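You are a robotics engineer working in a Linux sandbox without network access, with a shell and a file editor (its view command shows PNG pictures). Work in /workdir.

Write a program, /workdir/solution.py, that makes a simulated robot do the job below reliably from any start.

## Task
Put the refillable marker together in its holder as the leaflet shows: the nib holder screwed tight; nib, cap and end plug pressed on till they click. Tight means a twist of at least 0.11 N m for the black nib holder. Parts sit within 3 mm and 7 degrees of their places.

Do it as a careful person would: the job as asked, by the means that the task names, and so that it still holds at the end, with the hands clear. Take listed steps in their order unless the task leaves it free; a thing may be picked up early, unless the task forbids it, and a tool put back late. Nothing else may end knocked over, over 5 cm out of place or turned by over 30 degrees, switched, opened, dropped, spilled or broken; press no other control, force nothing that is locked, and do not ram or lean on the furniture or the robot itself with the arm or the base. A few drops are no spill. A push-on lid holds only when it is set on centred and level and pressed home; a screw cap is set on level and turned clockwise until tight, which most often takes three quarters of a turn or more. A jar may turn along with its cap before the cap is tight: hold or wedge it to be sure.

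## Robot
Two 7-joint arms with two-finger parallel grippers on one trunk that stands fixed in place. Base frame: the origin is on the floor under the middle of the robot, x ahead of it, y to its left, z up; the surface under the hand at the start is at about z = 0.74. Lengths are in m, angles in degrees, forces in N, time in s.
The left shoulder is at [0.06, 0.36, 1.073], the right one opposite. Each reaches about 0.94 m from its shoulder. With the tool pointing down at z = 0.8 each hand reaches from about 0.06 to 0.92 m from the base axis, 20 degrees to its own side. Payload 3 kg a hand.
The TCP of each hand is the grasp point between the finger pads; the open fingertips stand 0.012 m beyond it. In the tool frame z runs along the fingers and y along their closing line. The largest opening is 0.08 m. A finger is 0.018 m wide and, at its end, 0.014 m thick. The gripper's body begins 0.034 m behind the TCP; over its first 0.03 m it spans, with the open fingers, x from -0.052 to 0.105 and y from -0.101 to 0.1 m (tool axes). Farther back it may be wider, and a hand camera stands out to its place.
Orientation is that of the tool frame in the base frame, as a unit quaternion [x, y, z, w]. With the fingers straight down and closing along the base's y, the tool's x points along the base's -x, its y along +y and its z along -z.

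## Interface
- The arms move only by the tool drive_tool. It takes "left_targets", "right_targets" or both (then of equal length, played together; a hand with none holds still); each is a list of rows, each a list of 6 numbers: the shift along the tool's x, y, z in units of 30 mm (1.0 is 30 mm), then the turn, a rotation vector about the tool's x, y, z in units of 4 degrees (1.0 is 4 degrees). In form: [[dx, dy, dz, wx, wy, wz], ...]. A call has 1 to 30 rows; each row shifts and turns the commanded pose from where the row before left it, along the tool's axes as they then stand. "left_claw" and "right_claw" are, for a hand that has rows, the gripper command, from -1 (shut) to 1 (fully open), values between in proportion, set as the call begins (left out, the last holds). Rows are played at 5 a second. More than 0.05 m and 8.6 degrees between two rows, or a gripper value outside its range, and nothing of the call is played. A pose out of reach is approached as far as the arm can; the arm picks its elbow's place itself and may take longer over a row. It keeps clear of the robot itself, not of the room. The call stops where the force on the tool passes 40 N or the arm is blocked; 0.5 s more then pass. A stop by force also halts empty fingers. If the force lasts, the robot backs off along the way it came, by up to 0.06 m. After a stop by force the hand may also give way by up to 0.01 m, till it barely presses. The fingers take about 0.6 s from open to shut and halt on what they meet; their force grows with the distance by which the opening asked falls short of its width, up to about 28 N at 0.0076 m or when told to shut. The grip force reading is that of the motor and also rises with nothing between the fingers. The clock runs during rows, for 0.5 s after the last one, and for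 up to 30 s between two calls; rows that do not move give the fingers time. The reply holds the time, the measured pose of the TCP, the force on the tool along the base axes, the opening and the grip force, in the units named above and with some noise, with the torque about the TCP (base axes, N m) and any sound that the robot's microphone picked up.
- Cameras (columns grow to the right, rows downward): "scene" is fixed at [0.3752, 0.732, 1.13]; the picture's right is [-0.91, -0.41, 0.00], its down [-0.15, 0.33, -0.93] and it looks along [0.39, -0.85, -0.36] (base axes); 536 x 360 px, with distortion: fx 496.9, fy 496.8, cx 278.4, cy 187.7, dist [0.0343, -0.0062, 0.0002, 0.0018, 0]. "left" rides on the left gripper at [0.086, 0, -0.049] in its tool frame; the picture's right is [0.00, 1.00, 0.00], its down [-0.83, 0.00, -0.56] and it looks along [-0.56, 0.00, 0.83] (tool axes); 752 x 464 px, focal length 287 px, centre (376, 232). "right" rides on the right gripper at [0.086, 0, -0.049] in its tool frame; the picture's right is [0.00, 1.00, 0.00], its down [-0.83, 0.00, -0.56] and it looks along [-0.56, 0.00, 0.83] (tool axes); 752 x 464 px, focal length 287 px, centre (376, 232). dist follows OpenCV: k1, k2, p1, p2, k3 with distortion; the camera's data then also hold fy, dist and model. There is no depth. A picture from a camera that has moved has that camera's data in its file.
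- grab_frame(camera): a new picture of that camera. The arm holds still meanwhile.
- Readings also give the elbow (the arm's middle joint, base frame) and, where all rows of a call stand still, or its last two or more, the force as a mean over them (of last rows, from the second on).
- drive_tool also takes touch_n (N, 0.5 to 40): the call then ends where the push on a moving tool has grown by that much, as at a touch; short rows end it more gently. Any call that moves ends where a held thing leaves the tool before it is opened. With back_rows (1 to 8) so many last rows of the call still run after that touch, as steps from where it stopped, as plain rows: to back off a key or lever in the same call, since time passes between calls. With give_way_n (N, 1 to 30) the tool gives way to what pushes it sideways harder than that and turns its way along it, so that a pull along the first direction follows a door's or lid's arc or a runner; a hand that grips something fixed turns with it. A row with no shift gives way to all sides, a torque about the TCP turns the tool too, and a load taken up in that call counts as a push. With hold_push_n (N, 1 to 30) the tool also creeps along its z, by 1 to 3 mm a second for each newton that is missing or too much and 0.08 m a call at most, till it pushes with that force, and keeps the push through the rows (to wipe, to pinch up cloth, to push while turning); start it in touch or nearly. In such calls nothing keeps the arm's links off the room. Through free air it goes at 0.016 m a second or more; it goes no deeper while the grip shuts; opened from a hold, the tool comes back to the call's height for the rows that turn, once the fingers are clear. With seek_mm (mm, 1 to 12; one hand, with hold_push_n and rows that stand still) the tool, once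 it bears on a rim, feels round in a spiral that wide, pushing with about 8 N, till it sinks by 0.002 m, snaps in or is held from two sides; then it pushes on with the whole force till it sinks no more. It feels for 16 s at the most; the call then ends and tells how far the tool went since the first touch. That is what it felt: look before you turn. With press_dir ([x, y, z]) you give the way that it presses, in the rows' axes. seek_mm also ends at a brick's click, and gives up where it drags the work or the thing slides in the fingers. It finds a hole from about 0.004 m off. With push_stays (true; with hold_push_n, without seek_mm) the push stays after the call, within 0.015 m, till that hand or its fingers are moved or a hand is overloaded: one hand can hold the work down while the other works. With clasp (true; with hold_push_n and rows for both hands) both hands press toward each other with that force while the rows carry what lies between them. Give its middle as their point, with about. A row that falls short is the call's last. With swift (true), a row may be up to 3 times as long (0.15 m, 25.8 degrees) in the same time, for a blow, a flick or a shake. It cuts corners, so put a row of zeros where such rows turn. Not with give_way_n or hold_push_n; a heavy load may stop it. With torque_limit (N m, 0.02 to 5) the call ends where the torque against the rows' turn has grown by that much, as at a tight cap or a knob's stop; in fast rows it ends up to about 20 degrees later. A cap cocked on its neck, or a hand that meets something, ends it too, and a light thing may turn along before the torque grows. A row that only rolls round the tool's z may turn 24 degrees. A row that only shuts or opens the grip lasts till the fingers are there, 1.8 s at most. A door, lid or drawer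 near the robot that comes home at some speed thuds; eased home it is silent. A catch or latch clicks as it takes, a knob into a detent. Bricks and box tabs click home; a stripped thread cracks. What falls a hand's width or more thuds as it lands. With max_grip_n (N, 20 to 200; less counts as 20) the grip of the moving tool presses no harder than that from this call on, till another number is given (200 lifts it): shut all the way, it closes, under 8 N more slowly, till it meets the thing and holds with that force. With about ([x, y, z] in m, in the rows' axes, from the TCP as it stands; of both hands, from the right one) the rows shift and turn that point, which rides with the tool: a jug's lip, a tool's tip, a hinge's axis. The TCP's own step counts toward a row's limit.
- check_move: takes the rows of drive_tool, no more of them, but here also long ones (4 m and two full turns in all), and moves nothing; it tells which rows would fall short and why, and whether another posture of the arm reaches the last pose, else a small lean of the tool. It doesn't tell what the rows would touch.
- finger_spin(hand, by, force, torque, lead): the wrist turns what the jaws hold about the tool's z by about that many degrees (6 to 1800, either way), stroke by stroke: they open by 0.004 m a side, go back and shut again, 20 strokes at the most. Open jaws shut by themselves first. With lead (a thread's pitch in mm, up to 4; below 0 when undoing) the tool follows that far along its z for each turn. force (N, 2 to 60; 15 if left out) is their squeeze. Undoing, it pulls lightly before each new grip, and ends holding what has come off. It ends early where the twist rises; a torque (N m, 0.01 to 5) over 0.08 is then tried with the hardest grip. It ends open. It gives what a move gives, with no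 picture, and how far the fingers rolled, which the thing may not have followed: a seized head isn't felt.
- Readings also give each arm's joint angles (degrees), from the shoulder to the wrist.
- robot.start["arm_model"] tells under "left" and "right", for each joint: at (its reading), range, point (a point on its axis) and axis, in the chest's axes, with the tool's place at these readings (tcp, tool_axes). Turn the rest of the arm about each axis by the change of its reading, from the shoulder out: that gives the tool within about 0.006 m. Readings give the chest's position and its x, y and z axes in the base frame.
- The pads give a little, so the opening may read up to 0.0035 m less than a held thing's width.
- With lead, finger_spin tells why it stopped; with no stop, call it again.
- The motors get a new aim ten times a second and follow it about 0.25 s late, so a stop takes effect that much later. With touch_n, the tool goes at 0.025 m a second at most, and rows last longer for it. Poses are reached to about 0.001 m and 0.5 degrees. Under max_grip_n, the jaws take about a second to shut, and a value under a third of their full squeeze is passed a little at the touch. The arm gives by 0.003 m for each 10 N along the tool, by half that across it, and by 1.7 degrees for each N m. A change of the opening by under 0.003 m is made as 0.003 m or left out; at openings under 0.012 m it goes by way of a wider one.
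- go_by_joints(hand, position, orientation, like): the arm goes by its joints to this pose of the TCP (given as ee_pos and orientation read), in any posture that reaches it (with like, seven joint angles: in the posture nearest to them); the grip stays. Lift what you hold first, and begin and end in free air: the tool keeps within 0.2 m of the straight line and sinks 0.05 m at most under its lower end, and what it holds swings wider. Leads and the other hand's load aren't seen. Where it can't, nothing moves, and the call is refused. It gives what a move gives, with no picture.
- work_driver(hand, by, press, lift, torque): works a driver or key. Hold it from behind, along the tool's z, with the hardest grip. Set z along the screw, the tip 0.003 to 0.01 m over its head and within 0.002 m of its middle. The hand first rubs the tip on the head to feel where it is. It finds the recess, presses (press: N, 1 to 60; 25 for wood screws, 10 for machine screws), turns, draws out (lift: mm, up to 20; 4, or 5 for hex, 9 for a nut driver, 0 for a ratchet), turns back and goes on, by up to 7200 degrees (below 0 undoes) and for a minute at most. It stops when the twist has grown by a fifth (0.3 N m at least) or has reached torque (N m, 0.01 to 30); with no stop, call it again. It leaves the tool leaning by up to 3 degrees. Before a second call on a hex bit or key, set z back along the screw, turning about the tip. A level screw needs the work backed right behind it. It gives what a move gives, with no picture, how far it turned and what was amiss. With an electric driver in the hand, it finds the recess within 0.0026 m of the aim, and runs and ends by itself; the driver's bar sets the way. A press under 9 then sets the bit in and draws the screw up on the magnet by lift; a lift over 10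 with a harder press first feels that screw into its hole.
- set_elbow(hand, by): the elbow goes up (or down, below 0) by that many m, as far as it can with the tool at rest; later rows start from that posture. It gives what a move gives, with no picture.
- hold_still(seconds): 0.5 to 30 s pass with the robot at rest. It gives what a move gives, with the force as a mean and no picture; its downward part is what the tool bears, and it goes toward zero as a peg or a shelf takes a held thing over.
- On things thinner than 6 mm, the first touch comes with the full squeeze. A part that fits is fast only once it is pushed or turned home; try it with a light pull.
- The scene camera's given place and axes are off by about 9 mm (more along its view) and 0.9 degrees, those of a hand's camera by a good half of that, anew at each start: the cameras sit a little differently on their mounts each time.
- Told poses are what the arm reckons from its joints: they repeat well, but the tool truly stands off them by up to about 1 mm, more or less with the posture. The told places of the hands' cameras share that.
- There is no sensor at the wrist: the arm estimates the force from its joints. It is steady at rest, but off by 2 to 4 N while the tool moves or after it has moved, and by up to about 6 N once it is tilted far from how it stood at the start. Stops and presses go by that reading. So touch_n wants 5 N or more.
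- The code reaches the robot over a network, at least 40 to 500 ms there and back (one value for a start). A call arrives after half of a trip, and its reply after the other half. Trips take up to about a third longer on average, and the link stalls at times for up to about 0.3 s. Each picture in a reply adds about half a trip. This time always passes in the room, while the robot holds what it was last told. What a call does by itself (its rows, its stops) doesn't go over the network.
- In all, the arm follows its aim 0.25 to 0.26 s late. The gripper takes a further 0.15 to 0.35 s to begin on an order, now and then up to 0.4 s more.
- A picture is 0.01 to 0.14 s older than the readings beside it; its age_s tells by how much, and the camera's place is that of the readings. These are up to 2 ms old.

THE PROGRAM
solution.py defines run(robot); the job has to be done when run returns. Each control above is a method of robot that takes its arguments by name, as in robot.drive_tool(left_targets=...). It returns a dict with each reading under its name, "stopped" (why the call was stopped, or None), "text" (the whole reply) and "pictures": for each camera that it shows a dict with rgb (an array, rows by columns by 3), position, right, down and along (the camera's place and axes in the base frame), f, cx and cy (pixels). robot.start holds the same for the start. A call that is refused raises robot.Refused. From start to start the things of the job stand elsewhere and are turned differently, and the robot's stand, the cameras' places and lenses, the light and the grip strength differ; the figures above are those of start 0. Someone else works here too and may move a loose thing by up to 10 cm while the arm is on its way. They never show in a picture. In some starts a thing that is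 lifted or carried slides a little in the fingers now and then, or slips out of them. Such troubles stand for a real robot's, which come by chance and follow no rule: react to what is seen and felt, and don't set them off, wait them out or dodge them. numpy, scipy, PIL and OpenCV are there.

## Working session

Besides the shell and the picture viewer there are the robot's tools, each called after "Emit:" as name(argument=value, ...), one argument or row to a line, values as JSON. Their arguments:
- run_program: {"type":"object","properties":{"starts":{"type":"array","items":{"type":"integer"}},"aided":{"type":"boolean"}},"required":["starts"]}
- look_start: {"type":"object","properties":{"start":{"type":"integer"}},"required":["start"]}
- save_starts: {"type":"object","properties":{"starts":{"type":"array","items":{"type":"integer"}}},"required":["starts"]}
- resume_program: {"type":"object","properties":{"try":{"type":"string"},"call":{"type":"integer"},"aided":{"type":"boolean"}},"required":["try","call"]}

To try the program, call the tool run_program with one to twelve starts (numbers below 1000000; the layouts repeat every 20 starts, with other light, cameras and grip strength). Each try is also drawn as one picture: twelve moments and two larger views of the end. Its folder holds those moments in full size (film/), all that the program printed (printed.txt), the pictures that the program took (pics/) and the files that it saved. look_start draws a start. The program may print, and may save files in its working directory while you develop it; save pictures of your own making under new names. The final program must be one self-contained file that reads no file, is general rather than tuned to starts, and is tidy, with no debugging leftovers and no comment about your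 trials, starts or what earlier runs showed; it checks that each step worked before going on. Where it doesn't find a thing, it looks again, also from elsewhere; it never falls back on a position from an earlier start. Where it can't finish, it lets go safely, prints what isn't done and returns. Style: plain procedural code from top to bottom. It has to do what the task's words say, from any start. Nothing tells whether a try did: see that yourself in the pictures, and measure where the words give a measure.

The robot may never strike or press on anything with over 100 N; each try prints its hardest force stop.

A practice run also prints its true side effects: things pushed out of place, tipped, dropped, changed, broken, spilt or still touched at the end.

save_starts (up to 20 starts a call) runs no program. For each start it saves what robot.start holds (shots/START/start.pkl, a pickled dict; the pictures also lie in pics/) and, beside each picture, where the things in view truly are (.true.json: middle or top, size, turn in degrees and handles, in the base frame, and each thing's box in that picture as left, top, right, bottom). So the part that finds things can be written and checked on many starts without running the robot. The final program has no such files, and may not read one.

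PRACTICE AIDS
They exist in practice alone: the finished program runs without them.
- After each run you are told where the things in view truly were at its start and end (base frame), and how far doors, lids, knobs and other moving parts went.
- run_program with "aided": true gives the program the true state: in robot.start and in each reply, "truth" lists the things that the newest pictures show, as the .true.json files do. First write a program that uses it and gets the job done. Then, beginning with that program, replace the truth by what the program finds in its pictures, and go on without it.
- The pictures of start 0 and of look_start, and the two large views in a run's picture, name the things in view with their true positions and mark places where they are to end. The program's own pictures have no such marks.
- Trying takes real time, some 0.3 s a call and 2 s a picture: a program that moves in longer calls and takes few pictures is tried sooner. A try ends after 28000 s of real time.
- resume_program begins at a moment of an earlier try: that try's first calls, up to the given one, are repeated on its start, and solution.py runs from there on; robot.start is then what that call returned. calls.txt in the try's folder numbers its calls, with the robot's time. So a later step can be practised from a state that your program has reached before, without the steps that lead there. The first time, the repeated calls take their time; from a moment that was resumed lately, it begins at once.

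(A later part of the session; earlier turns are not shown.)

Emit:
run_program(
  starts=[5,17,22,43],
  aided=true,
)

```text
start 5: the program ran to its end; ended at 409 s after 327 calls; force stops 0; side effects: none; picture: runs/010_start5/film.png
truly, at the start (base frame, m): steel marker holder middle [0.782, -0.037, 0.764], turned -101.0 degrees; marker barrel middle [0.763, 0.224, 0.797], turned -69.0 degrees; teal ink cartridge middle [0.79, 0.153, 0.799], turned -69.0 degrees; teal collar middle [0.704, 0.161, 0.754], turned -69.0 degrees; black nib holder middle [0.779, -0.182, 0.766], turned -90.0 degrees; felt nib middle [0.699, -0.182, 0.764], turned -90.0 degrees; white marker cap middle [0.779, -0.258, 0.775], turned -90.0 degrees; teal end plug middle [0.699, -0.258, 0.754], turned -90.0 degrees; barrel tray middle [0.739, 0.175, 0.753], turned -69.0 degrees; nib tray middle [0.739, -0.22, 0.75], turned -90.0 degrees
truly, at the end (base frame, m): steel marker holder middle [0.782, -0.037, 0.764], turned -101.0 degrees; marker barrel middle [0.782, -0.037, 0.814], turned -100.0 degrees; teal ink cartridge middle [0.782, -0.037, 0.828], turned -90.0 degrees; teal collar middle [0.782, -0.037, 0.851], turned -89.0 degrees; black nib holder middle [0.782, -0.037, 0.876], turned -74.0 degrees; felt nib middle [0.782, -0.037, 0.9], turned -75.0 degrees; white marker cap middle [0.782, -0.037, 0.901], turned -69.0 degrees; teal end plug middle [0.782, -0.037, 0.933], turned -69.0 degrees; nib tray middle [0.739, -0.22, 0.75], turned -90.0 degrees; barrel tray middle [0.74, 0.174, 0.753], turned -69.0 degrees
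r cap [  0.3   0.1 -14.8] 0 -90.0
move r [781.4 -36.6 995.5] [-0.2 -7.9 24.1] F [0.6, 0.7, 0.0] M [-0.22, 0.1, 0.01] op 0.0239 31.3 t 362.6  
    rel white marker cap [  0.6   0.6 -15.5] 0 -68.0
settle1 r [781.8 -37.1 968.9] [ 0.4 -7.9 24. ] F [0.6, 0.1, -0.6] M [0.02, 0.19, 0.07] op 0.0239 31.3 t 364.6  
    rel white marker cap [  0.2   0.1 -14.9] 0 -69.0
down r [782.4 -36.8 917.3] [ 0.3 -7.9 24. ] F [-0.6, 0.5, -0.2] M [-0.15, 0.18, 0.14] op 0.0239 31.1 t 368.1 stopped in row 12 (right hand): TOUCH 
    rel white marker cap [  0.6   0.8 -15.3] 0 -69.0
    foot 0.872 home 0.871
heard snap [-0.4, -1.5, 10.8]
press4 goal 0.9155 r [782.4 -37.1 915.9] [ 0.3 -8.1 23.9] F [-0.4, -1.5, 10.8] M [-0.05, 0.39, 0.18] op 0.0239 30.9 t 372.7  {'heard': 'snap'}
    foot 0.871 home 0.871 tilt 0
None r [782.2 -37.3 915.9] [ 0.4 -8.2 23.9] F [0.8, -0.9, -2.2] M [0.03, 0.28, 0.2] op 0.0519 0.0 t 375.6  
    foot 0.871 home 0.871 tilt 0
== teal end plug
lean 6 yaw 24.102234501161146 2.720787989967467
settle0 r [ 699.1 -258.   766.7] [-0.  -6.1  2.9] F [-0.1, 1.1, 0.0] M [-0.08, 0.0, 0.04] op 0.0519 0.0 t 383.1  
grip r [ 698.8 -258.   766. ] [-0.  -6.   2.9] F [-0.6, 0.7, -0.4] M [-0.03, -0.09, 0.05] op 0.0207 30.7 t 385.5  
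    rel teal end plug [  0.2   0.  -12. ] 0 -90.0
lift r [ 698.7 -258.   806. ] [-0.  -6.   2.9] F [0.6, 1.8, -0.8] M [-0.24, 0.18, -0.03] op 0.0207 30.5 t 387.2  
    rel teal end plug [  0.3   0.  -12. ] 0 -90.0
move r [ 698.  -258.6  985.4] [-0.  -5.8  2.9] F [-0.6, -0.6, -0.7] M [0.04, -0.06, 0.13] op 0.0207 31.2 t 389.4  
    rel teal end plug [  1.    0.6 -12.4] 0 -90.0
move r [782.6 -36.4 985.7] [-0.1 -6.3 23.7] F [0.2, -1.1, -1.2] M [0.0, 0.06, -0.01] op 0.0207 30.9 t 391.6  
    rel teal end plug [  0.4   0.4 -12.7] 0 -69.0
settle0 r [782.2 -36.8 958.2] [-0.2 -5.9 24.2] F [-0.5, 0.1, -1.6] M [0.0, -0.03, 0.17] op 0.0207 30.9 t 392.9  
    rel teal end plug [  0.8   0.8 -12.2] 0 -69.0
down r [782.1 -36.7 946.5] [-0.2 -5.9 24.2] F [-0.5, 1.1, 0.4] M [-0.09, 0.05, 0.28] op 0.0207 30.6 t 394.8 stopped in row 4 (right hand): TOUCH 
    rel teal end plug [  0.9   0.7 -12.5] 0 -69.0
    foot 0.927 home 0.926
heard snap [0.2, -0.7, 17.5]
press6 goal 0.9457 r [782.4 -36.7 945.1] [ 0.  -6.5 24.2] F [0.2, -0.7, 17.5] M [0.04, 0.16, 0.29] op 0.0207 30.3 t 401.1  {'heard': 'snap'}
    foot 0.926 home 0.926 tilt 0
None r [781.4 -37.1 945.1] [-0.  -6.1 24.2] F [0.8, 0.5, -0.2] M [0.06, 0.11, 0.2] op 0.0519 0.2 t 404.1  
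    foot 0.926 home 0.926 tilt 0
DONE

start 17: the program ran to its end; ended at 418 s after 327 calls; force stops 1, the hardest at 40 N; side effects: none; picture: runs/010_start17/film.png
truly, at the start (base frame, m): steel marker holder middle [0.741, 0.141, 0.764], turned 15.0 degrees; marker barrel middle [0.727, 0.371, 0.797], turned -98.0 degrees; teal ink cartridge middle [0.717, 0.295, 0.799], turned -98.0 degrees; teal collar middle [0.645, 0.343, 0.754], turned -98.0 degrees; black nib holder middle [0.732, -0.029, 0.766], turned -96.0 degrees; felt nib middle [0.653, -0.02, 0.764], turned -96.0 degrees; white marker cap middle [0.725, -0.104, 0.775], turned -96.0 degrees; teal end plug middle [0.645, -0.096, 0.754], turned -96.0 degrees; nib tray middle [0.689, -0.062, 0.75], turned -96.0 degrees; barrel tray middle [0.682, 0.338, 0.753], turned -98.0 degrees
truly, at the end (base frame, m): steel marker holder middle [0.741, 0.141, 0.764], turned 15.0 degrees; marker barrel middle [0.742, 0.141, 0.814], turned -104.0 degrees; teal ink cartridge middle [0.741, 0.142, 0.828], turned -117.0 degrees; teal collar middle [0.742, 0.141, 0.851], turned -116.0 degrees; black nib holder middle [0.742, 0.141, 0.876], turned -72.0 degrees; felt nib middle [0.742, 0.141, 0.9], turned -65.0 degrees; white marker cap middle [0.742, 0.141, 0.901], turned -63.0 degrees; teal end plug middle [0.742, 0.141, 0.934], turned -67.0 degrees; barrel tray middle [0.682, 0.339, 0.753], turned -98.0 degrees
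07, 0.22] op 0.0233 41.7 t 352.0  
    rel white marker cap [  0.1   0.3 -27.4] 0 -92.0
move r [740.8 141.3 997.7] [ -0.1 -24.1  36.1] F [0.2, -1.1, 0.6] M [0.16, -0.05, 0.2] op 0.0233 42.1 t 354.5  
    rel white marker cap [  0.2   0.7 -26.7] 0 -62.0
settle3 r [740.7 141.1 982. ] [ -0.  -23.7  36. ] F [-0.2, -0.6, 1.6] M [0.07, -0.09, 0.21] op 0.0233 42.1 t 358.9  
    rel white marker cap [  0.3  -0.1 -27. ] 0 -62.0
down r [742.  141.5 929.2] [  0.  -23.9  36. ] F [-0.5, -0.6, 6.9] M [-0.03, -0.09, 0.31] op 0.0233 42.2 t 362.3  
    rel white marker cap [  0.    0.5 -27.2] 0 -62.0
    foot 0.872 home 0.871
heard snap [-0.2, -1.2, 19.6]
press5 goal 0.9287 r [741.7 140.9 927.9] [ -0.2 -24.5  36.1] F [-0.2, -1.2, 19.6] M [-0.06, -0.06, 0.2] op 0.0233 41.9 t 368.2  {'heard': 'snap'}
    foot 0.871 home 0.871 tilt 0
None r [741.  140.6 928.1] [ -0.2 -24.5  36.1] F [0.0, -0.4, 0.7] M [0.09, -0.05, 0.19] op 0.0522 0.2 t 371.2  
    foot 0.871 home 0.871 tilt 0
== teal end plug
lean 22 yaw 36.341278767633014 7.267110130237973
settle1 r [649.3 -95.  765.8] [  0.1 -22.1   7.3] F [1.3, -0.8, 1.0] M [0.03, -0.04, 0.22] op 0.0522 0.0 t 380.4  
grip r [649.2 -95.3 765.7] [ -0.  -22.1   7.2] F [0.9, -0.8, 0.6] M [0.06, -0.01, 0.2] op 0.0207 42.0 t 382.3  
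    rel teal end plug [  0.8   0.3 -11.7] 0 -95.0
lift r [648.3 -95.3 805.3] [ -0.  -22.1   7.2] F [-0.4, 0.6, -0.8] M [-0.06, -0.19, 0.07] op 0.0207 41.7 t 384.2  
    rel teal end plug [  0.7   0.3 -11.3] 0 -95.0
move r [648.8 -95.1 984.9] [  0.  -21.9   7.1] F [0.9, 0.2, 0.5] M [-0.1, 0.01, 0.13] op 0.0207 42.4 t 386.5  
    rel teal end plug [  1.2   0.1 -11.9] 0 -96.0
move r [740.7 142.4 985.7] [ -0.3 -22.   36.7] F [-0.2, -0.8, 0.0] M [0.1, -0.14, 0.22] op 0.0207 41.7 t 389.0  
    rel teal end plug [  1.3   0.6 -11.7] 0 -66.0
settle4 r [740.7 141.  957.2] [  0.2 -22.3  36.4] F [0.2, -0.6, 0.9] M [0.09, -0.1, 0.2] op 0.0207 41.8 t 394.0  
    rel teal end plug [  1.3   1.  -11.2] 0 -66.0
down r [742.1 141.6 946. ] [  0.2 -22.2  36.4] F [1.0, -0.6, 1.3] M [0.02, -0.03, 0.24] op 0.0207 41.9 t 396.1 stopped in row 4 (right hand): TOUCH 
    rel teal end plug [  0.9   1.4 -12. ] 0 -66.0
    foot 0.927 home 0.926
press12 goal 0.9437 r [741.1 141.  945.4] [ -0.2 -23.5  36.6] F [0.1, 0.0, 32.2] M [-0.04, 0.06, 0.3] op 0.0207 41.7 t 408.4  
    foot 0.927 home 0.926 tilt 1
None r [740.1 140.2 944.7] [ -0.2 -22.8  36.5] F [0.6, 1.2, 1.5] M [-0.04, 0.0, 0.21] op 0.0518 0.0 t 411.4  
    foot 0.927 home 0.926 tilt 0
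DONE

start 22: the program ran to its end; ended at 386 s after 298 calls; force stops 0; side effects: none; picture: runs/010_start22/film.png
truly, at the start (base frame, m): steel marker holder middle [0.586, 0.071, 0.764], turned -36.0 degrees; marker barrel middle [0.681, 0.31, 0.797], turned -100.0 degrees; teal ink cartridge middle [0.667, 0.236, 0.799], turned -100.0 degrees; teal collar middle [0.598, 0.287, 0.754], turned -100.0 degrees; black nib holder middle [0.679, -0.082, 0.766], turned -90.0 degrees; felt nib middle [0.599, -0.082, 0.764], turned -90.0 degrees; white marker cap middle [0.679, -0.158, 0.775], turned -90.0 degrees; teal end plug middle [0.599, -0.158, 0.754], turned -90.0 degrees; barrel tray middle [0.635, 0.28, 0.753], turned -100.0 degrees; nib tray middle [0.639, -0.12, 0.75], turned -90.0 degrees
truly, at the end (base frame, m): steel marker holder middle [0.586, 0.071, 0.764], turned -36.0 degrees; marker barrel middle [0.586, 0.071, 0.814], turned -96.0 degrees; teal ink cartridge middle [0.587, 0.071, 0.828], turned -128.0 degrees; teal collar middle [0.586, 0.071, 0.851], turned -131.0 degrees; black nib holder middle [0.586, 0.071, 0.876], turned -66.0 degrees; felt nib middle [0.586, 0.071, 0.9], turned -60.0 degrees; white marker cap middle [0.586, 0.071, 0.901], turned -58.0 degrees; teal end plug middle [0.586, 0.071, 0.933], turned -60.0 degrees; barrel tray middle [0.635, 0.28, 0.753], turned -101.0 degrees; nib tray middle [0.639, -0.12, 0.75], turned -90.0 degrees
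marker cap [  0.   -0.2 -14.8] 0 -91.0
move r [586.   70.7 998. ] [ 0.1 -0.1 39.3] F [2.2, -0.4, 1.2] M [-0.14, 0.25, 0.05] op 0.0238 30.7 t 339.0  
    rel white marker cap [  0.   -0.7 -15. ] 0 -57.0
settle0 r [585.8  71.3 970.5] [-0.3 -0.  39.3] F [2.9, 0.7, 0.7] M [-0.01, 0.39, 0.09] op 0.0238 31.5 t 340.2  
    rel white marker cap [  0.2  -0.3 -14.5] 0 -57.0
down r [586.   71.7 917.2] [-0.3 -0.  39.3] F [0.8, 0.3, 0.9] M [-0.12, 0.16, 0.0] op 0.0238 31.4 t 343.9 stopped in row 12 (right hand): TOUCH 
    rel white marker cap [  0.    0.3 -15.2] 0 -57.0
    foot 0.872 home 0.871
heard snap [0.6, 1.2, 18.6]
press5 goal 0.9170 r [586.1  70.9 915.8] [-0.2 -0.5 39.3] F [0.6, 1.2, 18.6] M [-0.27, 0.38, 0.0] op 0.0238 31.1 t 349.7  {'heard': 'snap'}
    foot 0.871 home 0.871 tilt 0
None r [585.1  70.8 915.8] [-0.2 -0.6 39.3] F [1.2, 0.8, 0.3] M [-0.18, 0.21, -0.02] op 0.0518 0.0 t 352.6  
    foot 0.871 home 0.871 tilt 0
== teal end plug
lean 0 yaw 39.330904057168084 6.16331850007247
settle0 r [ 599.2 -158.2  765.6] [ 0.3 -0.2  6.2] F [0.4, 0.0, 2.7] M [-0.1, 0.04, 0.14] op 0.0518 0.0 t 360.4  
grip r [ 598.9 -158.3  765.4] [ 0.3 -0.2  6.2] F [0.7, -0.3, 2.3] M [-0.07, 0.06, 0.18] op 0.0212 30.9 t 362.6  
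    rel teal end plug [  0.1  -0.7 -11.4] 0 -90.0
lift r [ 598.9 -157.9  805.8] [ 0.3 -0.1  6.2] F [2.0, -2.3, 1.7] M [0.19, 0.2, -0.07] op 0.0208 31.0 t 364.4  
    rel teal end plug [  0.1  -0.1 -12.8] 0 -94.0
move r [ 598.7 -157.8  985.6] [ 0.3 -0.1  6.2] F [1.0, 0.4, -0.6] M [-0.28, 0.18, 0.02] op 0.0208 31.0 t 366.6  
    rel teal end plug [  0.3  -0.2 -12.6] 0 -94.0
move r [586.6  71.5 983.5] [-0.4  0.3 39.3] F [0.5, -1.6, -1.0] M [0.09, 0.08, 0.06] op 0.0208 31.8 t 368.9  
    rel teal end plug [  0.4  -0.5 -12.5] 1 -61.0
settle1 r [586.2  71.2 957.9] [ 0.1 -0.  39.7] F [2.1, 0.2, 0.2] M [-0.17, 0.29, 0.02] op 0.0208 30.8 t 371.1  
    rel teal end plug [ -0.2  -0.2 -12.9] 0 -60.0
down r [586.5  71.2 947. ] [ 0.1 -0.  39.7] F [-0.1, -1.3, 1.3] M [-0.02, -0.01, -0.03] op 0.0208 30.8 t 373.1 stopped in row 4 (right hand): TOUCH 
    rel teal end plug [  0.5  -0.2 -13. ] 0 -60.0
    foot 0.927 home 0.926
heard snap [-1.6, -0.4, 16.5]
press4 goal 0.9455 r [586.9  71.6 945.8] [ 0.1 -0.5 39.7] F [-1.6, -0.4, 16.5] M [-0.17, -0.08, 0.0] op 0.0208 31.2 t 377.9  {'heard': 'snap'}
    foot 0.926 home 0.926 tilt 0
None r [585.   70.4 943.8] [ 0.1 -0.3 39.7] F [1.4, -0.7, -0.2] M [-0.09, 0.11, 0.05] op 0.0518 0.0 t 380.4  
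    foot 0.926 home 0.926 tilt 0
DONE

start 43: the program ran to its end; ended at 378 s after 299 calls; force stops 1, the hardest at 40 N; side effects: none; picture: runs/010_start43/film.png
truly, at the start (base frame, m): steel marker holder middle [0.649, 0.019, 0.764], turned 89.0 degrees; marker barrel middle [0.686, 0.262, 0.797], turned -104.0 degrees; teal ink cartridge middle [0.667, 0.188, 0.799], turned -104.0 degrees; teal collar middle [0.601, 0.244, 0.754], turned -104.0 degrees; black nib holder middle [0.687, -0.164, 0.766], turned -95.0 degrees; felt nib middle [0.607, -0.156, 0.764], turned -95.0 degrees; white marker cap middle [0.68, -0.24, 0.775], turned -95.0 degrees; teal end plug middle [0.6, -0.232, 0.754], turned -95.0 degrees; nib tray middle [0.643, -0.198, 0.75], turned -95.0 degrees; barrel tray middle [0.638, 0.235, 0.753], turned -104.0 degrees; marker leaflet middle [0.868, 0.139, 0.873], turned -88.0 degrees
truly, at the end (base frame, m): steel marker holder middle [0.648, 0.019, 0.764], turned 89.0 degrees; marker barrel middle [0.648, 0.019, 0.814], turned -90.0 degrees; teal ink cartridge middle [0.648, 0.019, 0.828], turned -135.0 degrees; teal collar middle [0.649, 0.02, 0.851], turned -136.0 degrees; black nib holder middle [0.648, 0.019, 0.876], turned -45.0 degrees; felt nib middle [0.648, 0.019, 0.9], turned -70.0 degrees; white marker cap middle [0.648, 0.019, 0.901], turned -66.0 degrees; teal end plug middle [0.648, 0.019, 0.933], turned -67.0 degrees; barrel tray middle [0.633, 0.218, 0.753], turned -110.0 degrees; nib tray middle [0.643, -0.198, 0.75], turned -95.0 degrees
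[ -0.7  -0.6 -15.1] 0 -96.0
move r [647.9  18.2 998.3] [ 0.2 -0.4 32.7] F [-1.1, -0.6, 1.0] M [0.1, -0.14, 0.04] op 0.0237 32.2 t 331.3  
    rel white marker cap [  0.1  -0.2 -14.3] 1 -66.0
settle2 r [647.8  19.3 970.4] [-0.3  0.2 33.2] F [-0.2, -0.1, -0.1] M [-0.03, 0.06, 0.03] op 0.0237 31.4 t 334.3  
    rel white marker cap [ -0.8  -0.3 -14.4] 0 -66.0
down r [648.5  19.4 917.1] [-0.1 -0.1 33.2] F [-0.7, 0.7, 0.6] M [-0.13, 0.02, 0.12] op 0.0237 32.0 t 337.9 stopped in row 12 (right hand): TOUCH 
    rel white marker cap [ -0.5  -0.4 -15.1] 0 -66.0
    foot 0.872 home 0.871
heard snap [0.1, 0.8, 16.8]
press5 goal 0.9163 r [647.6  18.9 915.7] [-0.1 -0.7 33.2] F [0.1, 0.8, 16.8] M [-0.12, 0.15, -0.05] op 0.0237 31.1 t 343.4  {'heard': 'snap'}
    foot 0.871 home 0.871 tilt 1
None r [647.2  18.8 915.8] [-0.1 -0.7 33.1] F [-0.1, 0.5, -0.4] M [-0.07, 0.08, -0.02] op 0.0518 0.1 t 346.3  
    foot 0.871 home 0.871 tilt 0
== teal end plug
lean 0 yaw 32.80412093212554 4.000531902313772
settle0 r [ 599.6 -232.4  766.4] [-0.2  0.   4. ] F [-0.4, 0.2, 0.7] M [0.02, -0.05, -0.11] op 0.0518 0.1 t 354.4  
grip r [ 599.5 -232.4  766.6] [-0.2  0.   4. ] F [-0.5, 0.4, 0.9] M [-0.01, -0.06, -0.11] op 0.0208 32.1 t 356.1  
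    rel teal end plug [  0.5  -0.6 -12.6] 0 -95.0
lift r [ 599.1 -232.2  806. ] [-0.2  0.1  4. ] F [-0.4, 0.2, -0.6] M [0.05, -0.02, -0.03] op 0.0208 32.5 t 357.9  
    rel teal end plug [  0.9   0.2 -13. ] 0 -95.0
move r [ 600.3 -232.9  984.7] [-0.2  0.1  4. ] F [-0.7, 0.2, -1.6] M [-0.07, 0.02, 0.01] op 0.0208 32.3 t 360.0  
    rel teal end plug [  0.7  -0.1 -12.7] 0 -95.0
move r [648.3  19.1 986.3] [ 0.1 -0.4 32.7] F [-1.0, 0.5, -0.4] M [-0.02, 0.04, 0.06] op 0.0208 32.1 t 362.5  
    rel teal end plug [  0.7  -0.1 -12.3] 1 -67.0
settle0 r [648.   19.1 960.2] [ 0.2 -0.1 32.6] F [-0.1, 0.3, 0.6] M [-0.11, 0.27, 0.03] op 0.0208 32.5 t 363.6  
    rel teal end plug [  1.   -0.1 -12.2] 1 -67.0
down r [648.3  18.8 947.1] [ 0.2 -0.1 32.6] F [0.0, -0.8, 2.0] M [0.09, 0.11, 0.11] op 0.0208 31.9 t 365.5 stopped in row 4 (right hand): TOUCH 
    rel teal end plug [  0.7   0.2 -13.1] 1 -67.0
    foot 0.927 home 0.926
heard snap [0.1, -0.3, 15.7]
press4 goal 0.9463 r [648.2  18.8 945.7] [ 0.1 -0.5 32.6] F [0.1, -0.3, 15.7] M [-0.02, 0.14, 0.12] op 0.0208 32.0 t 370.2  {'heard': 'snap'}
    foot 0.926 home 0.926 tilt 0
None r [646.9  18.  943.9] [ 0.2  0.3 32.6] F [0.4, 0.2, 0.7] M [-0.1, 0.14, 0.14] op 0.0518 0.0 t 372.9  
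    foot 0.926 home 0.926 tilt 0
DONE
```

```bash
cd /workdir; for s in 5 17 22 43; do echo "#### $s"; grep -nE "!!!|^lean|heard|limit|^press|^tight|^loose" runs/010_start$s/printed.txt | grep -v "^[0-9]*:heard" | cut -c1-175; done; du -sh runs; df -h . | tail -1
```

```text
#### 5
2:lean 14 yaw -41.0 -9.0
17:press5 goal 0.8428 l [781.9 -37.  842.8] [ -0.2 -14.  -40.9] F [-2.7, -0.4, 8.5] M [-0.04, 0.23, 0.09] op 0.0199 30.5 t 48.8  
22:lean 18 yaw -28.804700715983415 -4.749390706830408
37:press12 goal 0.8849 l [782.6 -37.1 881.7] [ -0.  -19.7 -29. ] F [-2.1, 0.4, 32.8] M [-0.07, 0.36, -0.06] op 0.0103 31.0 t 91.9  
42:lean 14 yaw -28.804700715983415 -5.151442161665006
57:press4 goal 0.8588 l [782.5 -37.3 857.8] [ -0.1 -14.7 -29. ] F [-3.7, 0.5, 16.6] M [0.08, 0.1, 0.14] op 0.0226 30.8 t 121.9  
62:lean 6 yaw 24.102234501161146 4.171475225619831
77:press1 goal 0.8909 r [782.7 -37.8 890.9] [ 0.1 -5.6 24. ] F [-0.5, 2.7, 5.6] M [-0.19, 0.25, 0.17] op 0.0179 30.7 t 159.2  
156:tight r [782.  -37.2 884.4] [ 0.2 -6.1 12.2] F [1.3, 0.6, -1.3] M [-0.12, 0.19, 0.08] op 0.0179 30.8 t 310.3  
158:loose r [782.  -37.2 884.3] [ 0.2 -6.1 12.2] F [1.2, 0.8, -1.4] M [-0.09, 0.22, 0.08] op 0.0319 0.1 t 312.6  
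163:lean 6 yaw 24.102234501161146 4.669717044788497
179:press5 goal 0.9123 r [781.9 -36.4 911.3] [-0.4 -6.7 24.2] F [0.0, 0.8, 15.6] M [-0.2, 0.1, 0.21] op 0.0104 30.8 t 344.2  {'heard': 'snap'}
184:lean 8 yaw 24.102234501161146 2.4222938723406067
200:press4 goal 0.9155 r [782.4 -37.1 915.9] [ 0.3 -8.1 23.9] F [-0.4, -1.5, 10.8] M [-0.05, 0.39, 0.18] op 0.0239 30.9 t 372.7  {'heard': 'snap'}
205:lean 6 yaw 24.102234501161146 2.720787989967467
221:press6 goal 0.9457 r [782.4 -36.7 945.1] [ 0.  -6.5 24.2] F [0.2, -0.7, 17.5] M [0.04, 0.16, 0.29] op 0.0207 30.3 t 401.1  {'heard': 'snap'}
#### 17
2:lean 0 yaw -45.0 -38.0
17:press1 goal 0.8422 l [741.  142.  842.4] [ -0.1  -0.6 -44.9] F [-0.1, -1.3, 8.3] M [0.06, 0.13, 0.15] op 0.02 42.0 t 42.2  
22:lean 0 yaw -17.827058853083276 -1.6691309355362205
37:press10 goal 0.8841 l [741.6 141.3 882.5] [  0.1  -1.1 -17.9] F [-1.0, -1.8, 30.6] M [0.36, -0.2, 0.15] op 0.01 42.1 t 78.9  
42:lean 0 yaw -17.827058853083276 -0.49936113341488275
57:press4 goal 0.8570 l [742.  140.4 860.3] [ -0.   -0.6 -17.8] F [0.5, -1.6, 16.0] M [-0.01, 0.08, 0.09] op 0.0226 41.9 t 112.3  
62:lean 26 yaw 36.341278767633014 7.866897265715837
63:settle5 r [734.3 -30.  778.8] [ -1.6 -25.4   8.2] F [2.1, -0.9, 2.8] M [0.04, 0.31, 0.15] op 0.0522 0.1 t 133.7 stopped in row 1 (right hand): the force on the tool passed 
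77:press0 goal 0.8960 r [741.2 141.  895. ] [ -0.1 -25.9  36.7] F [0.4, 0.0, 5.4] M [-0.09, 0.07, 0.2] op 0.017 42.0 t 151.6  
156:tight r [740.7 140.4 890.6] [ -0.1 -26.   39.9] F [-0.2, -2.1, 0.3] M [-0.03, -0.2, 0.22] op 0.017 41.5 t 300.5  
158:loose r [740.7 140.4 890.7] [ -0.1 -26.   39.9] F [-0.4, -1.2, 0.4] M [0.09, -0.13, 0.23] op 0.0318 0.2 t 303.2  
163:lean 22 yaw 36.341278767633014 8.935924505677912
179:press3 goal 0.9120 r [738.5 138.9 911.6] [ -0.1 -22.5  36.4] F [0.7, 0.0, 15.0] M [0.0, 0.04, 0.26] op 0.01 41.8 t 330.5  {'heard': 'snap'}
184:lean 24 yaw 36.341278767633014 6.304365416248512
200:press5 goal 0.9287 r [741.7 140.9 927.9] [ -0.2 -24.5  36.1] F [-0.2, -1.2, 19.6] M [-0.06, -0.06, 0.2] op 0.0233 41.9 t 368.2  {'heard': 'snap'}
205:lean 22 yaw 36.341278767633014 7.267110130237973
220:press12 goal 0.9437 r [741.1 141.  945.4] [ -0.2 -23.5  36.6] F [0.1, 0.0, 32.2] M [-0.04, 0.06, 0.3] op 0.0207 41.7 t 408.4  
#### 22
2:lean 0 yaw -36.0 -40.0
17:press5 goal 0.8464 l [586.7  72.1 845.8] [ -0.3   0.  -36.2] F [-4.3, -3.3, 9.0] M [0.16, 0.1, 0.22] op 0.0196 31.6 t 44.2  
22:lean 0 yaw -28.7856988707126 -3.485303807123635
37:press13 goal 0.8848 l [586.9  72.  879. ] [ -0.1  -1.  -28.6] F [-0.9, -0.2, 32.2] M [0.09, 0.25, 0.08] op 0.0104 31.1 t 85.9  
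42:lean 0 yaw -28.7856988707126 -2.3181429328071492
57:press4 goal 0.8569 l [586.6  70.3 856.7] [  0.4  -0.6 -28.7] F [-2.3, 2.0, 19.2] M [0.02, 0.06, 0.06] op 0.0226 30.8 t 119.8  
62:lean 0 yaw 39.330904057168084 7.255618580068421
77:press1 goal 0.8917 r [586.2  71.3 891.5] [ 0.1  0.1 39.6] F [0.5, -0.2, 6.4] M [-0.18, 0.19, 0.14] op 0.0178 31.2 t 152.1  
144:tight r [586.   70.8 885.3] [-0.2 -0.1 46.8] F [2.7, -0.8, 0.3] M [0.06, 0.31, 0.08] op 0.0178 31.2 t 289.8  
146:loose r [586.   70.8 885.2] [-0.2 -0.1 46.8] F [2.7, -0.6, 0.4] M [0.06, 0.31, 0.09] op 0.0318 0.0 t 292.3  
151:lean 0 yaw 39.330904057168084 8.184997040326687
167:press4 goal 0.9120 r [586.1  71.  911.2] [ 0.1 -0.3 39.2] F [1.9, 0.2, 15.0] M [-0.13, 0.24, -0.06] op 0.0104 30.8 t 317.9  {'heard': 'snap'}
172:lean 0 yaw 39.330904057168084 5.421960814449059
188:press5 goal 0.9170 r [586.1  70.9 915.8] [-0.2 -0.5 39.3] F [0.6, 1.2, 18.6] M [-0.27, 0.38, 0.0] op 0.0238 31.1 t 349.7  {'heard': 'snap'}
193:lean 0 yaw 39.330904057168084 6.16331850007247
209:press4 goal 0.9455 r [586.9  71.6 945.8] [ 0.1 -0.5 39.7] F [-1.6, -0.4, 16.5] M [-0.17, -0.08, 0.0] op 0.0208 31.2 t 377.9  {'heard': 'snap'}
#### 43
2:lean 0 yaw -31.00000000000001 -44.0
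17:press4 goal 0.8423 l [648.9  18.8 842.7] [  0.3  -0.  -31. ] F [-1.5, 1.6, 8.5] M [0.22, 0.22, 0.1] op 0.0198 32.3 t 42.5  
22:lean 0 yaw -30.068582821862446 -5.314013297851929
37:press11 goal 0.8835 l [649.4  18.9 880.1] [ -0.   -0.7 -30.4] F [-0.9, -0.3, 30.3] M [-0.04, 0.05, 0.03] op 0.0102 31.8 t 81.1  
42:lean 0 yaw -30.068582821862446 -4.0523516625818985
57:press4 goal 0.8570 l [649.5  18.5 856.7] [ -0.1  -0.5 -30. ] F [0.6, 0.8, 17.0] M [0.19, 0.18, -0.15] op 0.0224 32.2 t 110.1  
62:lean 0 yaw 32.759801967397706 5.207768300232434
63:!!! MOVED black nib holder [ 0.687 -0.164  0.766] [ 0.65  -0.204  0.766]
64:!!! MOVED black nib holder [ 0.65  -0.204  0.766] [ 0.635 -0.22   0.766]
79:press0 goal 0.8907 r [649.6  19.1 890.7] [ 0.3  0.2 33.1] F [-1.1, -1.0, 5.4] M [-0.09, 0.0, 0.03] op 0.0179 31.9 t 146.6  
123:None r [649.2  19.2 886.3] [ 0.  -0.2 82.6] F [0.7, 1.1, 0.5] M [-0.11, 0.09, 0.08] op 0.0179 31.3 t 234.2 stopped in row 1 (right hand): the force on the tool passed its 
142:tight r [648.7  19.1 884.4] [-0.2 -0.  74. ] F [-0.1, 0.8, 1.1] M [0.06, -0.03, -0.01] op 0.0179 32.6 t 278.6  
144:loose r [648.7  19.2 884.4] [-0.2 -0.  74. ] F [0.1, 0.5, 1.0] M [0.06, -0.03, -0.01] op 0.0317 0.1 t 281.2  
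149:lean 0 yaw 32.80412093212554 6.135799444622774
165:press4 goal 0.9105 r [648.4  19.5 910.8] [ 0.2 -0.4 32.8] F [-0.8, -1.0, 13.9] M [-0.04, 0.05, 0.07] op 0.0102 32.3 t 311.1  {'heard': 'snap'}
170:lean 0 yaw 32.80412093212554 3.312933438584223
186:press5 goal 0.9163 r [647.6  18.9 915.7] [-0.1 -0.7 33.2] F [0.1, 0.8, 16.8] M [-0.12, 0.15, -0.05] op 0.0237 31.1 t 343.4  {'heard': 'snap'}
191:lean 0 yaw 32.80412093212554 4.000531902313772
207:press4 goal 0.9463 r [648.2  18.8 945.7] [ 0.1 -0.5 32.6] F [0.1, -0.3, 15.7] M [-0.02, 0.14, 0.12] op 0.0208 32.0 t 370.2  {'heard': 'snap'}
489M	runs
/dev/vda        252G  2.0G   80G   3% /
```

```bash
cd /workdir; sed -n '60,82p;114,146p' runs/010_start43/printed.txt | cut -c1-260; du -sh runs/010_start43/*; sed -n '130,160p' runs/010_start22/printed.txt | cut -c1-230
```

```text
    foot 0.847 home 0.847 tilt 0
== black nib holder
lean 0 yaw 32.759801967397706 5.207768300232434
!!! MOVED black nib holder [ 0.687 -0.164  0.766] [ 0.65  -0.204  0.766]
!!! MOVED black nib holder [ 0.65  -0.204  0.766] [ 0.635 -0.22   0.766]
settle0 r [ 635.5 -219.8  774.2] [0.4 0.2 5.2] F [0.2, -0.2, 0.1] M [0.01, 0.16, 0.14] op 0.0518 0.0 t 133.7  
grip r [ 635.4 -219.9  774.7] [0.3 0.1 5.2] F [0.4, -0.2, 0.1] M [0.0, 0.14, 0.15] op 0.0179 32.1 t 135.8  
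    rel black nib holder [-0.4 -0.1 -8.7] 0 -94.0
lift r [ 635.6 -219.5  814.3] [0.3 0.1 5.2] F [-0.9, -0.4, 0.0] M [-0.11, 0.02, 0.05] op 0.0179 31.9 t 137.5  
    rel black nib holder [-0.6 -0.5 -8.3] 0 -94.0
move r [ 634.6 -219.9  946.6] [0.4 0.2 5.2] F [-1.1, 0.3, -1.0] M [-0.09, -0.13, 0.06] op 0.0179 32.3 t 139.5  
    rel black nib holder [-0.6 -0.1 -8.6] 0 -94.0
move r [648.7  19.1 947.7] [-0.3 -0.2 32.6] F [-0.8, 0.4, -0.2] M [-0.1, 0.06, 0.05] op 0.0179 32.3 t 141.8  
    rel black nib holder [ 0.3 -0.1 -8.7] 0 -66.0
settle0 r [648.9  19.3 919.8] [ 0.4  0.1 33.1] F [-1.1, -0.1, 1.2] M [-0.06, 0.0, -0.01] op 0.0179 31.8 t 142.9  
    rel black nib holder [ 0.1 -0.3 -8.8] 0 -66.0
down r [649.5  19.  890.7] [ 0.3  0.2 33.1] F [-0.4, -0.9, 1.4] M [-0.03, -0.04, 0.03] op 0.0179 32.6 t 145.5 stopped in row 7 (right hand): TOUCH 
    rel black nib holder [-0.5  0.  -8.7] 0 -66.0
    foot 0.861 home 0.861
press0 goal 0.8907 r [649.6  19.1 890.7] [ 0.3  0.2 33.1] F [-1.1, -1.0, 5.4] M [-0.09, 0.0, 0.03] op 0.0179 31.9 t 146.6  
turn r [648.4  18.8 890.3] [  0.4  -0.1 -17.5] F [0.6, 0.9, 3.6] M [-0.02, 0.11, 0.04] op 0.0179 32.0 t 148.9  
    foot 0.861 -117.0 -94.0 89.0
None r [648.4  18.9 890.3] [  0.2  -0.1 -17.5] F [-0.5, 0.8, -0.1] M [-0.03, 0.15, 0.04] op 0.0317 0.1 t 150.6  
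None r [649.1  19.3 885.1] [ -0.1  -0.1 -17.2] F [-0.8, 0.7, 1.6] M [0.03, -0.06, 0.05] op 0.032 0.1 t 219.1  
None r [648.6  18.8 886.7] [-0.2 -0.  82.8] F [0.4, 1.1, 1.1] M [-0.19, 0.08, -0.05] op 0.0179 31.8 t 224.0  
turn r [648.5  19.  886.6] [-0.2 -0.  70.2] F [-0.4, 0.5, 0.2] M [-0.04, 0.03, 0.06] op 0.0179 32.0 t 225.3 stopped in row 3 (right hand): the torque grew by the amount asked; the commanded pose is now the measured one 
    foot 0.857 22.0 -92.0 89.0
None r [648.6  18.9 886.6] [-0.2 -0.  70.2] F [-0.5, 0.4, 0.0] M [-0.03, 0.01, 0.06] op 0.032 0.1 t 226.6  
None r [649.1  18.5 886.3] [-0.2 -0.  82.7] F [-0.6, 1.5, 2.9] M [-0.22, 0.26, -0.04] op 0.0179 32.2 t 228.8  
turn r [649.2  18.  886.2] [ 0.2 -0.1 66.6] F [-1.6, 1.9, 0.8] M [-0.37, -0.06, 0.1] op 0.0179 32.2 t 230.4 stopped in row 3 (right hand): the torque grew by the amount asked; the commanded pose is now the measured one 
    foot 0.857 6.0 -92.0 89.0
None r [649.2  18.  886.1] [ 0.2 -0.1 66.6] F [-1.5, 1.9, -0.6] M [-0.34, -0.05, 0.11] op 0.032 0.1 t 231.4  
None r [649.2  19.2 886.3] [ 0.  -0.2 82.6] F [0.7, 1.1, 0.5] M [-0.11, 0.09, 0.08] op 0.0179 31.3 t 234.2 stopped in row 1 (right hand): the force on the tool passed its limit at 40 N (the readings are from after the stop); the commanded pose is now the measu
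turn r [649.1  19.1 885.4] [  0.    0.  -17.2] F [0.9, -0.1, 2.5] M [-0.06, 0.32, 0.02] op 0.0179 32.3 t 238.2  
    foot 0.857 -96.0 -93.0 89.0
None r [649.2  18.8 884.3] [  0.    0.  -17.2] F [1.3, 0.4, 0.7] M [-0.16, 0.3, 0.09] op 0.032 0.0 t 239.5  
None r [649.4  19.6 885.4] [-0.4 -0.3 82.7] F [0.7, 0.4, 1.1] M [0.03, -0.09, 0.13] op 0.0179 31.6 t 244.6  
turn r [649.2  18.7 884.7] [ -0.5   0.  -17.2] F [-0.1, -0.5, 2.5] M [-0.08, -0.01, 0.08] op 0.0179 32.1 t 248.8  
    foot 0.856 162.0 -94.0 89.0
None r [648.6  19.4 883.7] [ -0.3   0.3 -17.1] F [0.1, 0.8, 0.5] M [-0.06, 0.16, 0.05] op 0.032 0.1 t 250.1  
None r [649.4  18.9 884.8] [ 0.2  0.1 82.7] F [-0.6, 0.1, 0.3] M [-0.04, 0.09, 0.07] op 0.0179 31.6 t 255.0  
turn r [649.1  18.9 884.5] [ -0.    0.1 -17.1] F [-2.5, -0.5, 0.1] M [-0.1, 0.18, 0.08] op 0.0179 32.3 t 258.8  
    foot 0.856 64.0 -94.0 89.0
None r [649.5  19.  884.9] [  0.3  -0.3 -17. ] F [-0.8, 0.2, -0.1] M [0.08, -0.08, 0.08] op 0.0317 0.1 t 260.1  
None r [649.4  19.6 884.7] [ 0.2  0.3 82.6] F [0.0, 1.2, -0.2] M [-0.15, 0.05, 0.04] op 0.0179 31.9 t 265.0  
turn r [648.6  19.1 884.1] [ -0.    0.1 -17.2] F [-1.9, -0.5, -0.1] M [-0.06, -0.05, 0.04] op 0.0179 32.0 t 269.9  
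    foot 0.855 -36.0 -94.0 89.0
None r [649.1  19.4 884.6] [ -0.    0.1 -17.2] F [-0.8, 0.5, -0.5] M [-0.06, -0.11, 0.04] op 0.032 0.1 t 271.2  
None r [648.9  19.4 884.5] [-0.2  0.2 82.8] F [-1.7, 0.5, -0.4] M [-0.04, 0.35, 0.03] op 0.0179 31.9 t 276.1  
turn r [648.7  19.3 884.4] [-0.2 -0.  74. ] F [-0.1, 0.2, 0.8] M [-0.02, -0.02, -0.02] op 0.0179 32.1 t 277.3 stopped in row 3 (right hand): the torque grew by the amount asked; the commanded pose is now the measured one 
    foot 0.855 -43.0 -89.0 89.0
tight r [648.7  19.1 884.4] [-0.2 -0.  74. ] F [-0.1, 0.8, 1.1] M [0.06, -0.03, -0.01] op 0.0179 32.6 t 278.6  
None r [648.7  19.2 884.4] [-0.2 -0.  74. ] F [0.2, 0.8, 1.0] M [0.04, -0.01, -0.01] op 0.0317 0.0 t 279.9  
loose r [648.7  19.2 884.4] [-0.2 -0.  74. ] F [0.1, 0.5, 1.0] M [0.06, -0.03, -0.01] op 0.0317 0.1 t 281.2  
    foot 0.855 home 0.861 tilt 0
None r [648.7  19.2 884.4] [-0.2 -0.  74. ] F [-0.1, 0.6, 1.3] M [0.06, -0.05, -0.01] op 0.0518 0.0 t 283.6  
8.0K	runs/010_start43/calls.txt
2.5M	runs/010_start43/film
1.3M	runs/010_start43/film.png
30M	runs/010_start43/log.pkl
31M	runs/010_start43/pics
24K	runs/010_start43/printed.txt
12K	runs/010_start43/solution.py
turn r [586.1  70.7 885.2] [ 0.2  0.  59.3] F [1.9, 1.5, -0.1] M [-0.35, 0.16, 0.08] op 0.0178 31.2 t 266.7 stopped in row 6 (right hand): the torque grew by the amount asked; the commanded pose is now the measured one 
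    foot 0.856 90.0 -95.0 -36.0
None r [586.1  70.7 885.2] [ 0.1 -0.1 59.3] F [2.0, 1.4, -0.1] M [-0.33, 0.17, 0.08] op 0.0318 0.1 t 268.1  
None r [586.   70.6 885.7] [ 0.   0.  89.2] F [1.0, 0.7, -1.4] M [-0.18, 0.08, 0.02] op 0.018 30.7 t 271.1  
turn r [586.1  70.5 885.6] [ 0.  -0.2 76.4] F [1.6, 0.5, 0.2] M [-0.16, 0.16, 0.1] op 0.018 30.9 t 272.4 stopped in row 4 (right hand): the torque grew by the amount asked; the commanded pose is now the measured one 
    foot 0.856 77.0 -96.0 -36.0
None r [586.1  70.5 885.7] [ 0.  -0.2 76.4] F [1.7, 0.3, 0.2] M [-0.18, 0.16, 0.1] op 0.032 0.1 t 273.5  
None r [586.2  70.5 885.7] [ 0.  -0.2 89.4] F [3.7, 1.3, -0.6] M [-0.29, 0.35, 0.12] op 0.0178 31.2 t 275.9  
turn r [585.7  71.1 885.3] [ -0.    0.2 -11. ] F [1.8, 0.5, -1.5] M [0.18, 0.26, -0.05] op 0.0178 31.1 t 279.9  
    foot 0.855 -23.0 -99.0 -36.0
None r [585.7  71.1 885.7] [ -0.3  -0.  -10.9] F [2.6, 0.5, -1.6] M [-0.1, 0.31, -0.09] op 0.0318 0.1 t 281.2  
None r [586.4  70.8 885.5] [-0.2 -0.1 89.6] F [-0.9, 1.7, 1.0] M [-0.21, -0.1, 0.14] op 0.0178 31.4 t 286.2  
turn r [586.2  70.7 885.3] [ 0.   0.1 46.7] F [2.6, -0.6, 0.4] M [0.08, 0.3, 0.08] op 0.0178 31.0 t 288.5 stopped in row 8 (right hand): the torque grew by the amount asked; the commanded pose is now the measured one 
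    foot 0.855 -65.0 -96.0 -36.0
tight r [586.   70.8 885.3] [-0.2 -0.1 46.8] F [2.7, -0.8, 0.3] M [0.06, 0.31, 0.08] op 0.0178 31.2 t 289.8  
None r [586.   70.8 885.3] [-0.2 -0.1 46.8] F [2.6, -0.6, 0.4] M [0.06, 0.31, 0.09] op 0.0318 0.0 t 291.0  
loose r [586.   70.8 885.2] [-0.2 -0.1 46.8] F [2.7, -0.6, 0.4] M [0.06, 0.31, 0.09] op 0.0318 0.0 t 292.3  
    foot 0.855 home 0.861 tilt 0
None r [586.   70.8 885.3] [-0.2 -0.1 46.8] F [2.7, -0.6, 0.4] M [0.07, 0.32, 0.08] op 0.052 0.0 t 294.8  
    foot 0.855 home 0.861 tilt 0
== felt nib
lean 0 yaw 39.330904057168084 8.184997040326687
settle0 r [599.2 -81.8 775.9] [-0.2 -0.1  8.5] F [1.5, 1.8, 0.0] M [-0.24, 0.17, 0.0] op 0.052 0.0 t 302.1  
grip r [599.2 -81.8 775.3] [-0.2 -0.1  8.5] F [1.4, 2.7, -0.1] M [-0.32, 0.11, 0.06] op 0.0104 30.8 t 303.7  
    rel felt nib [ -0.2  -0.2 -11.3] 0 -90.0
lift r [599.7 -82.9 815.1] [-0.2 -0.1  8.5] F [1.7, -0.3, -0.6] M [-0.11, 0.16, -0.08] op 0.0104 30.8 t 305.6  
    rel felt nib [ -0.7  -0.1 -11.1] 0 -90.0
move r [598.9 -81.7 960.7] [-0.2 -0.1  8.5] F [1.2, 0.8, -1.3] M [-0.05, 0.04, 0.01] op 0.0104 31.0 t 307.6  
    rel felt nib [  0.1  -0.3 -11.7] 0 -90.0
move r [586.1  71.  960. ] [-0.  -0.1 39.3] F [2.4, -0.2, -1.0] M [-0.14, 0.2, 0.01] op 0.0104 30.6 t 309.5  
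    rel felt nib [ -0.1   0.  -12. ] 0 -60.0
```

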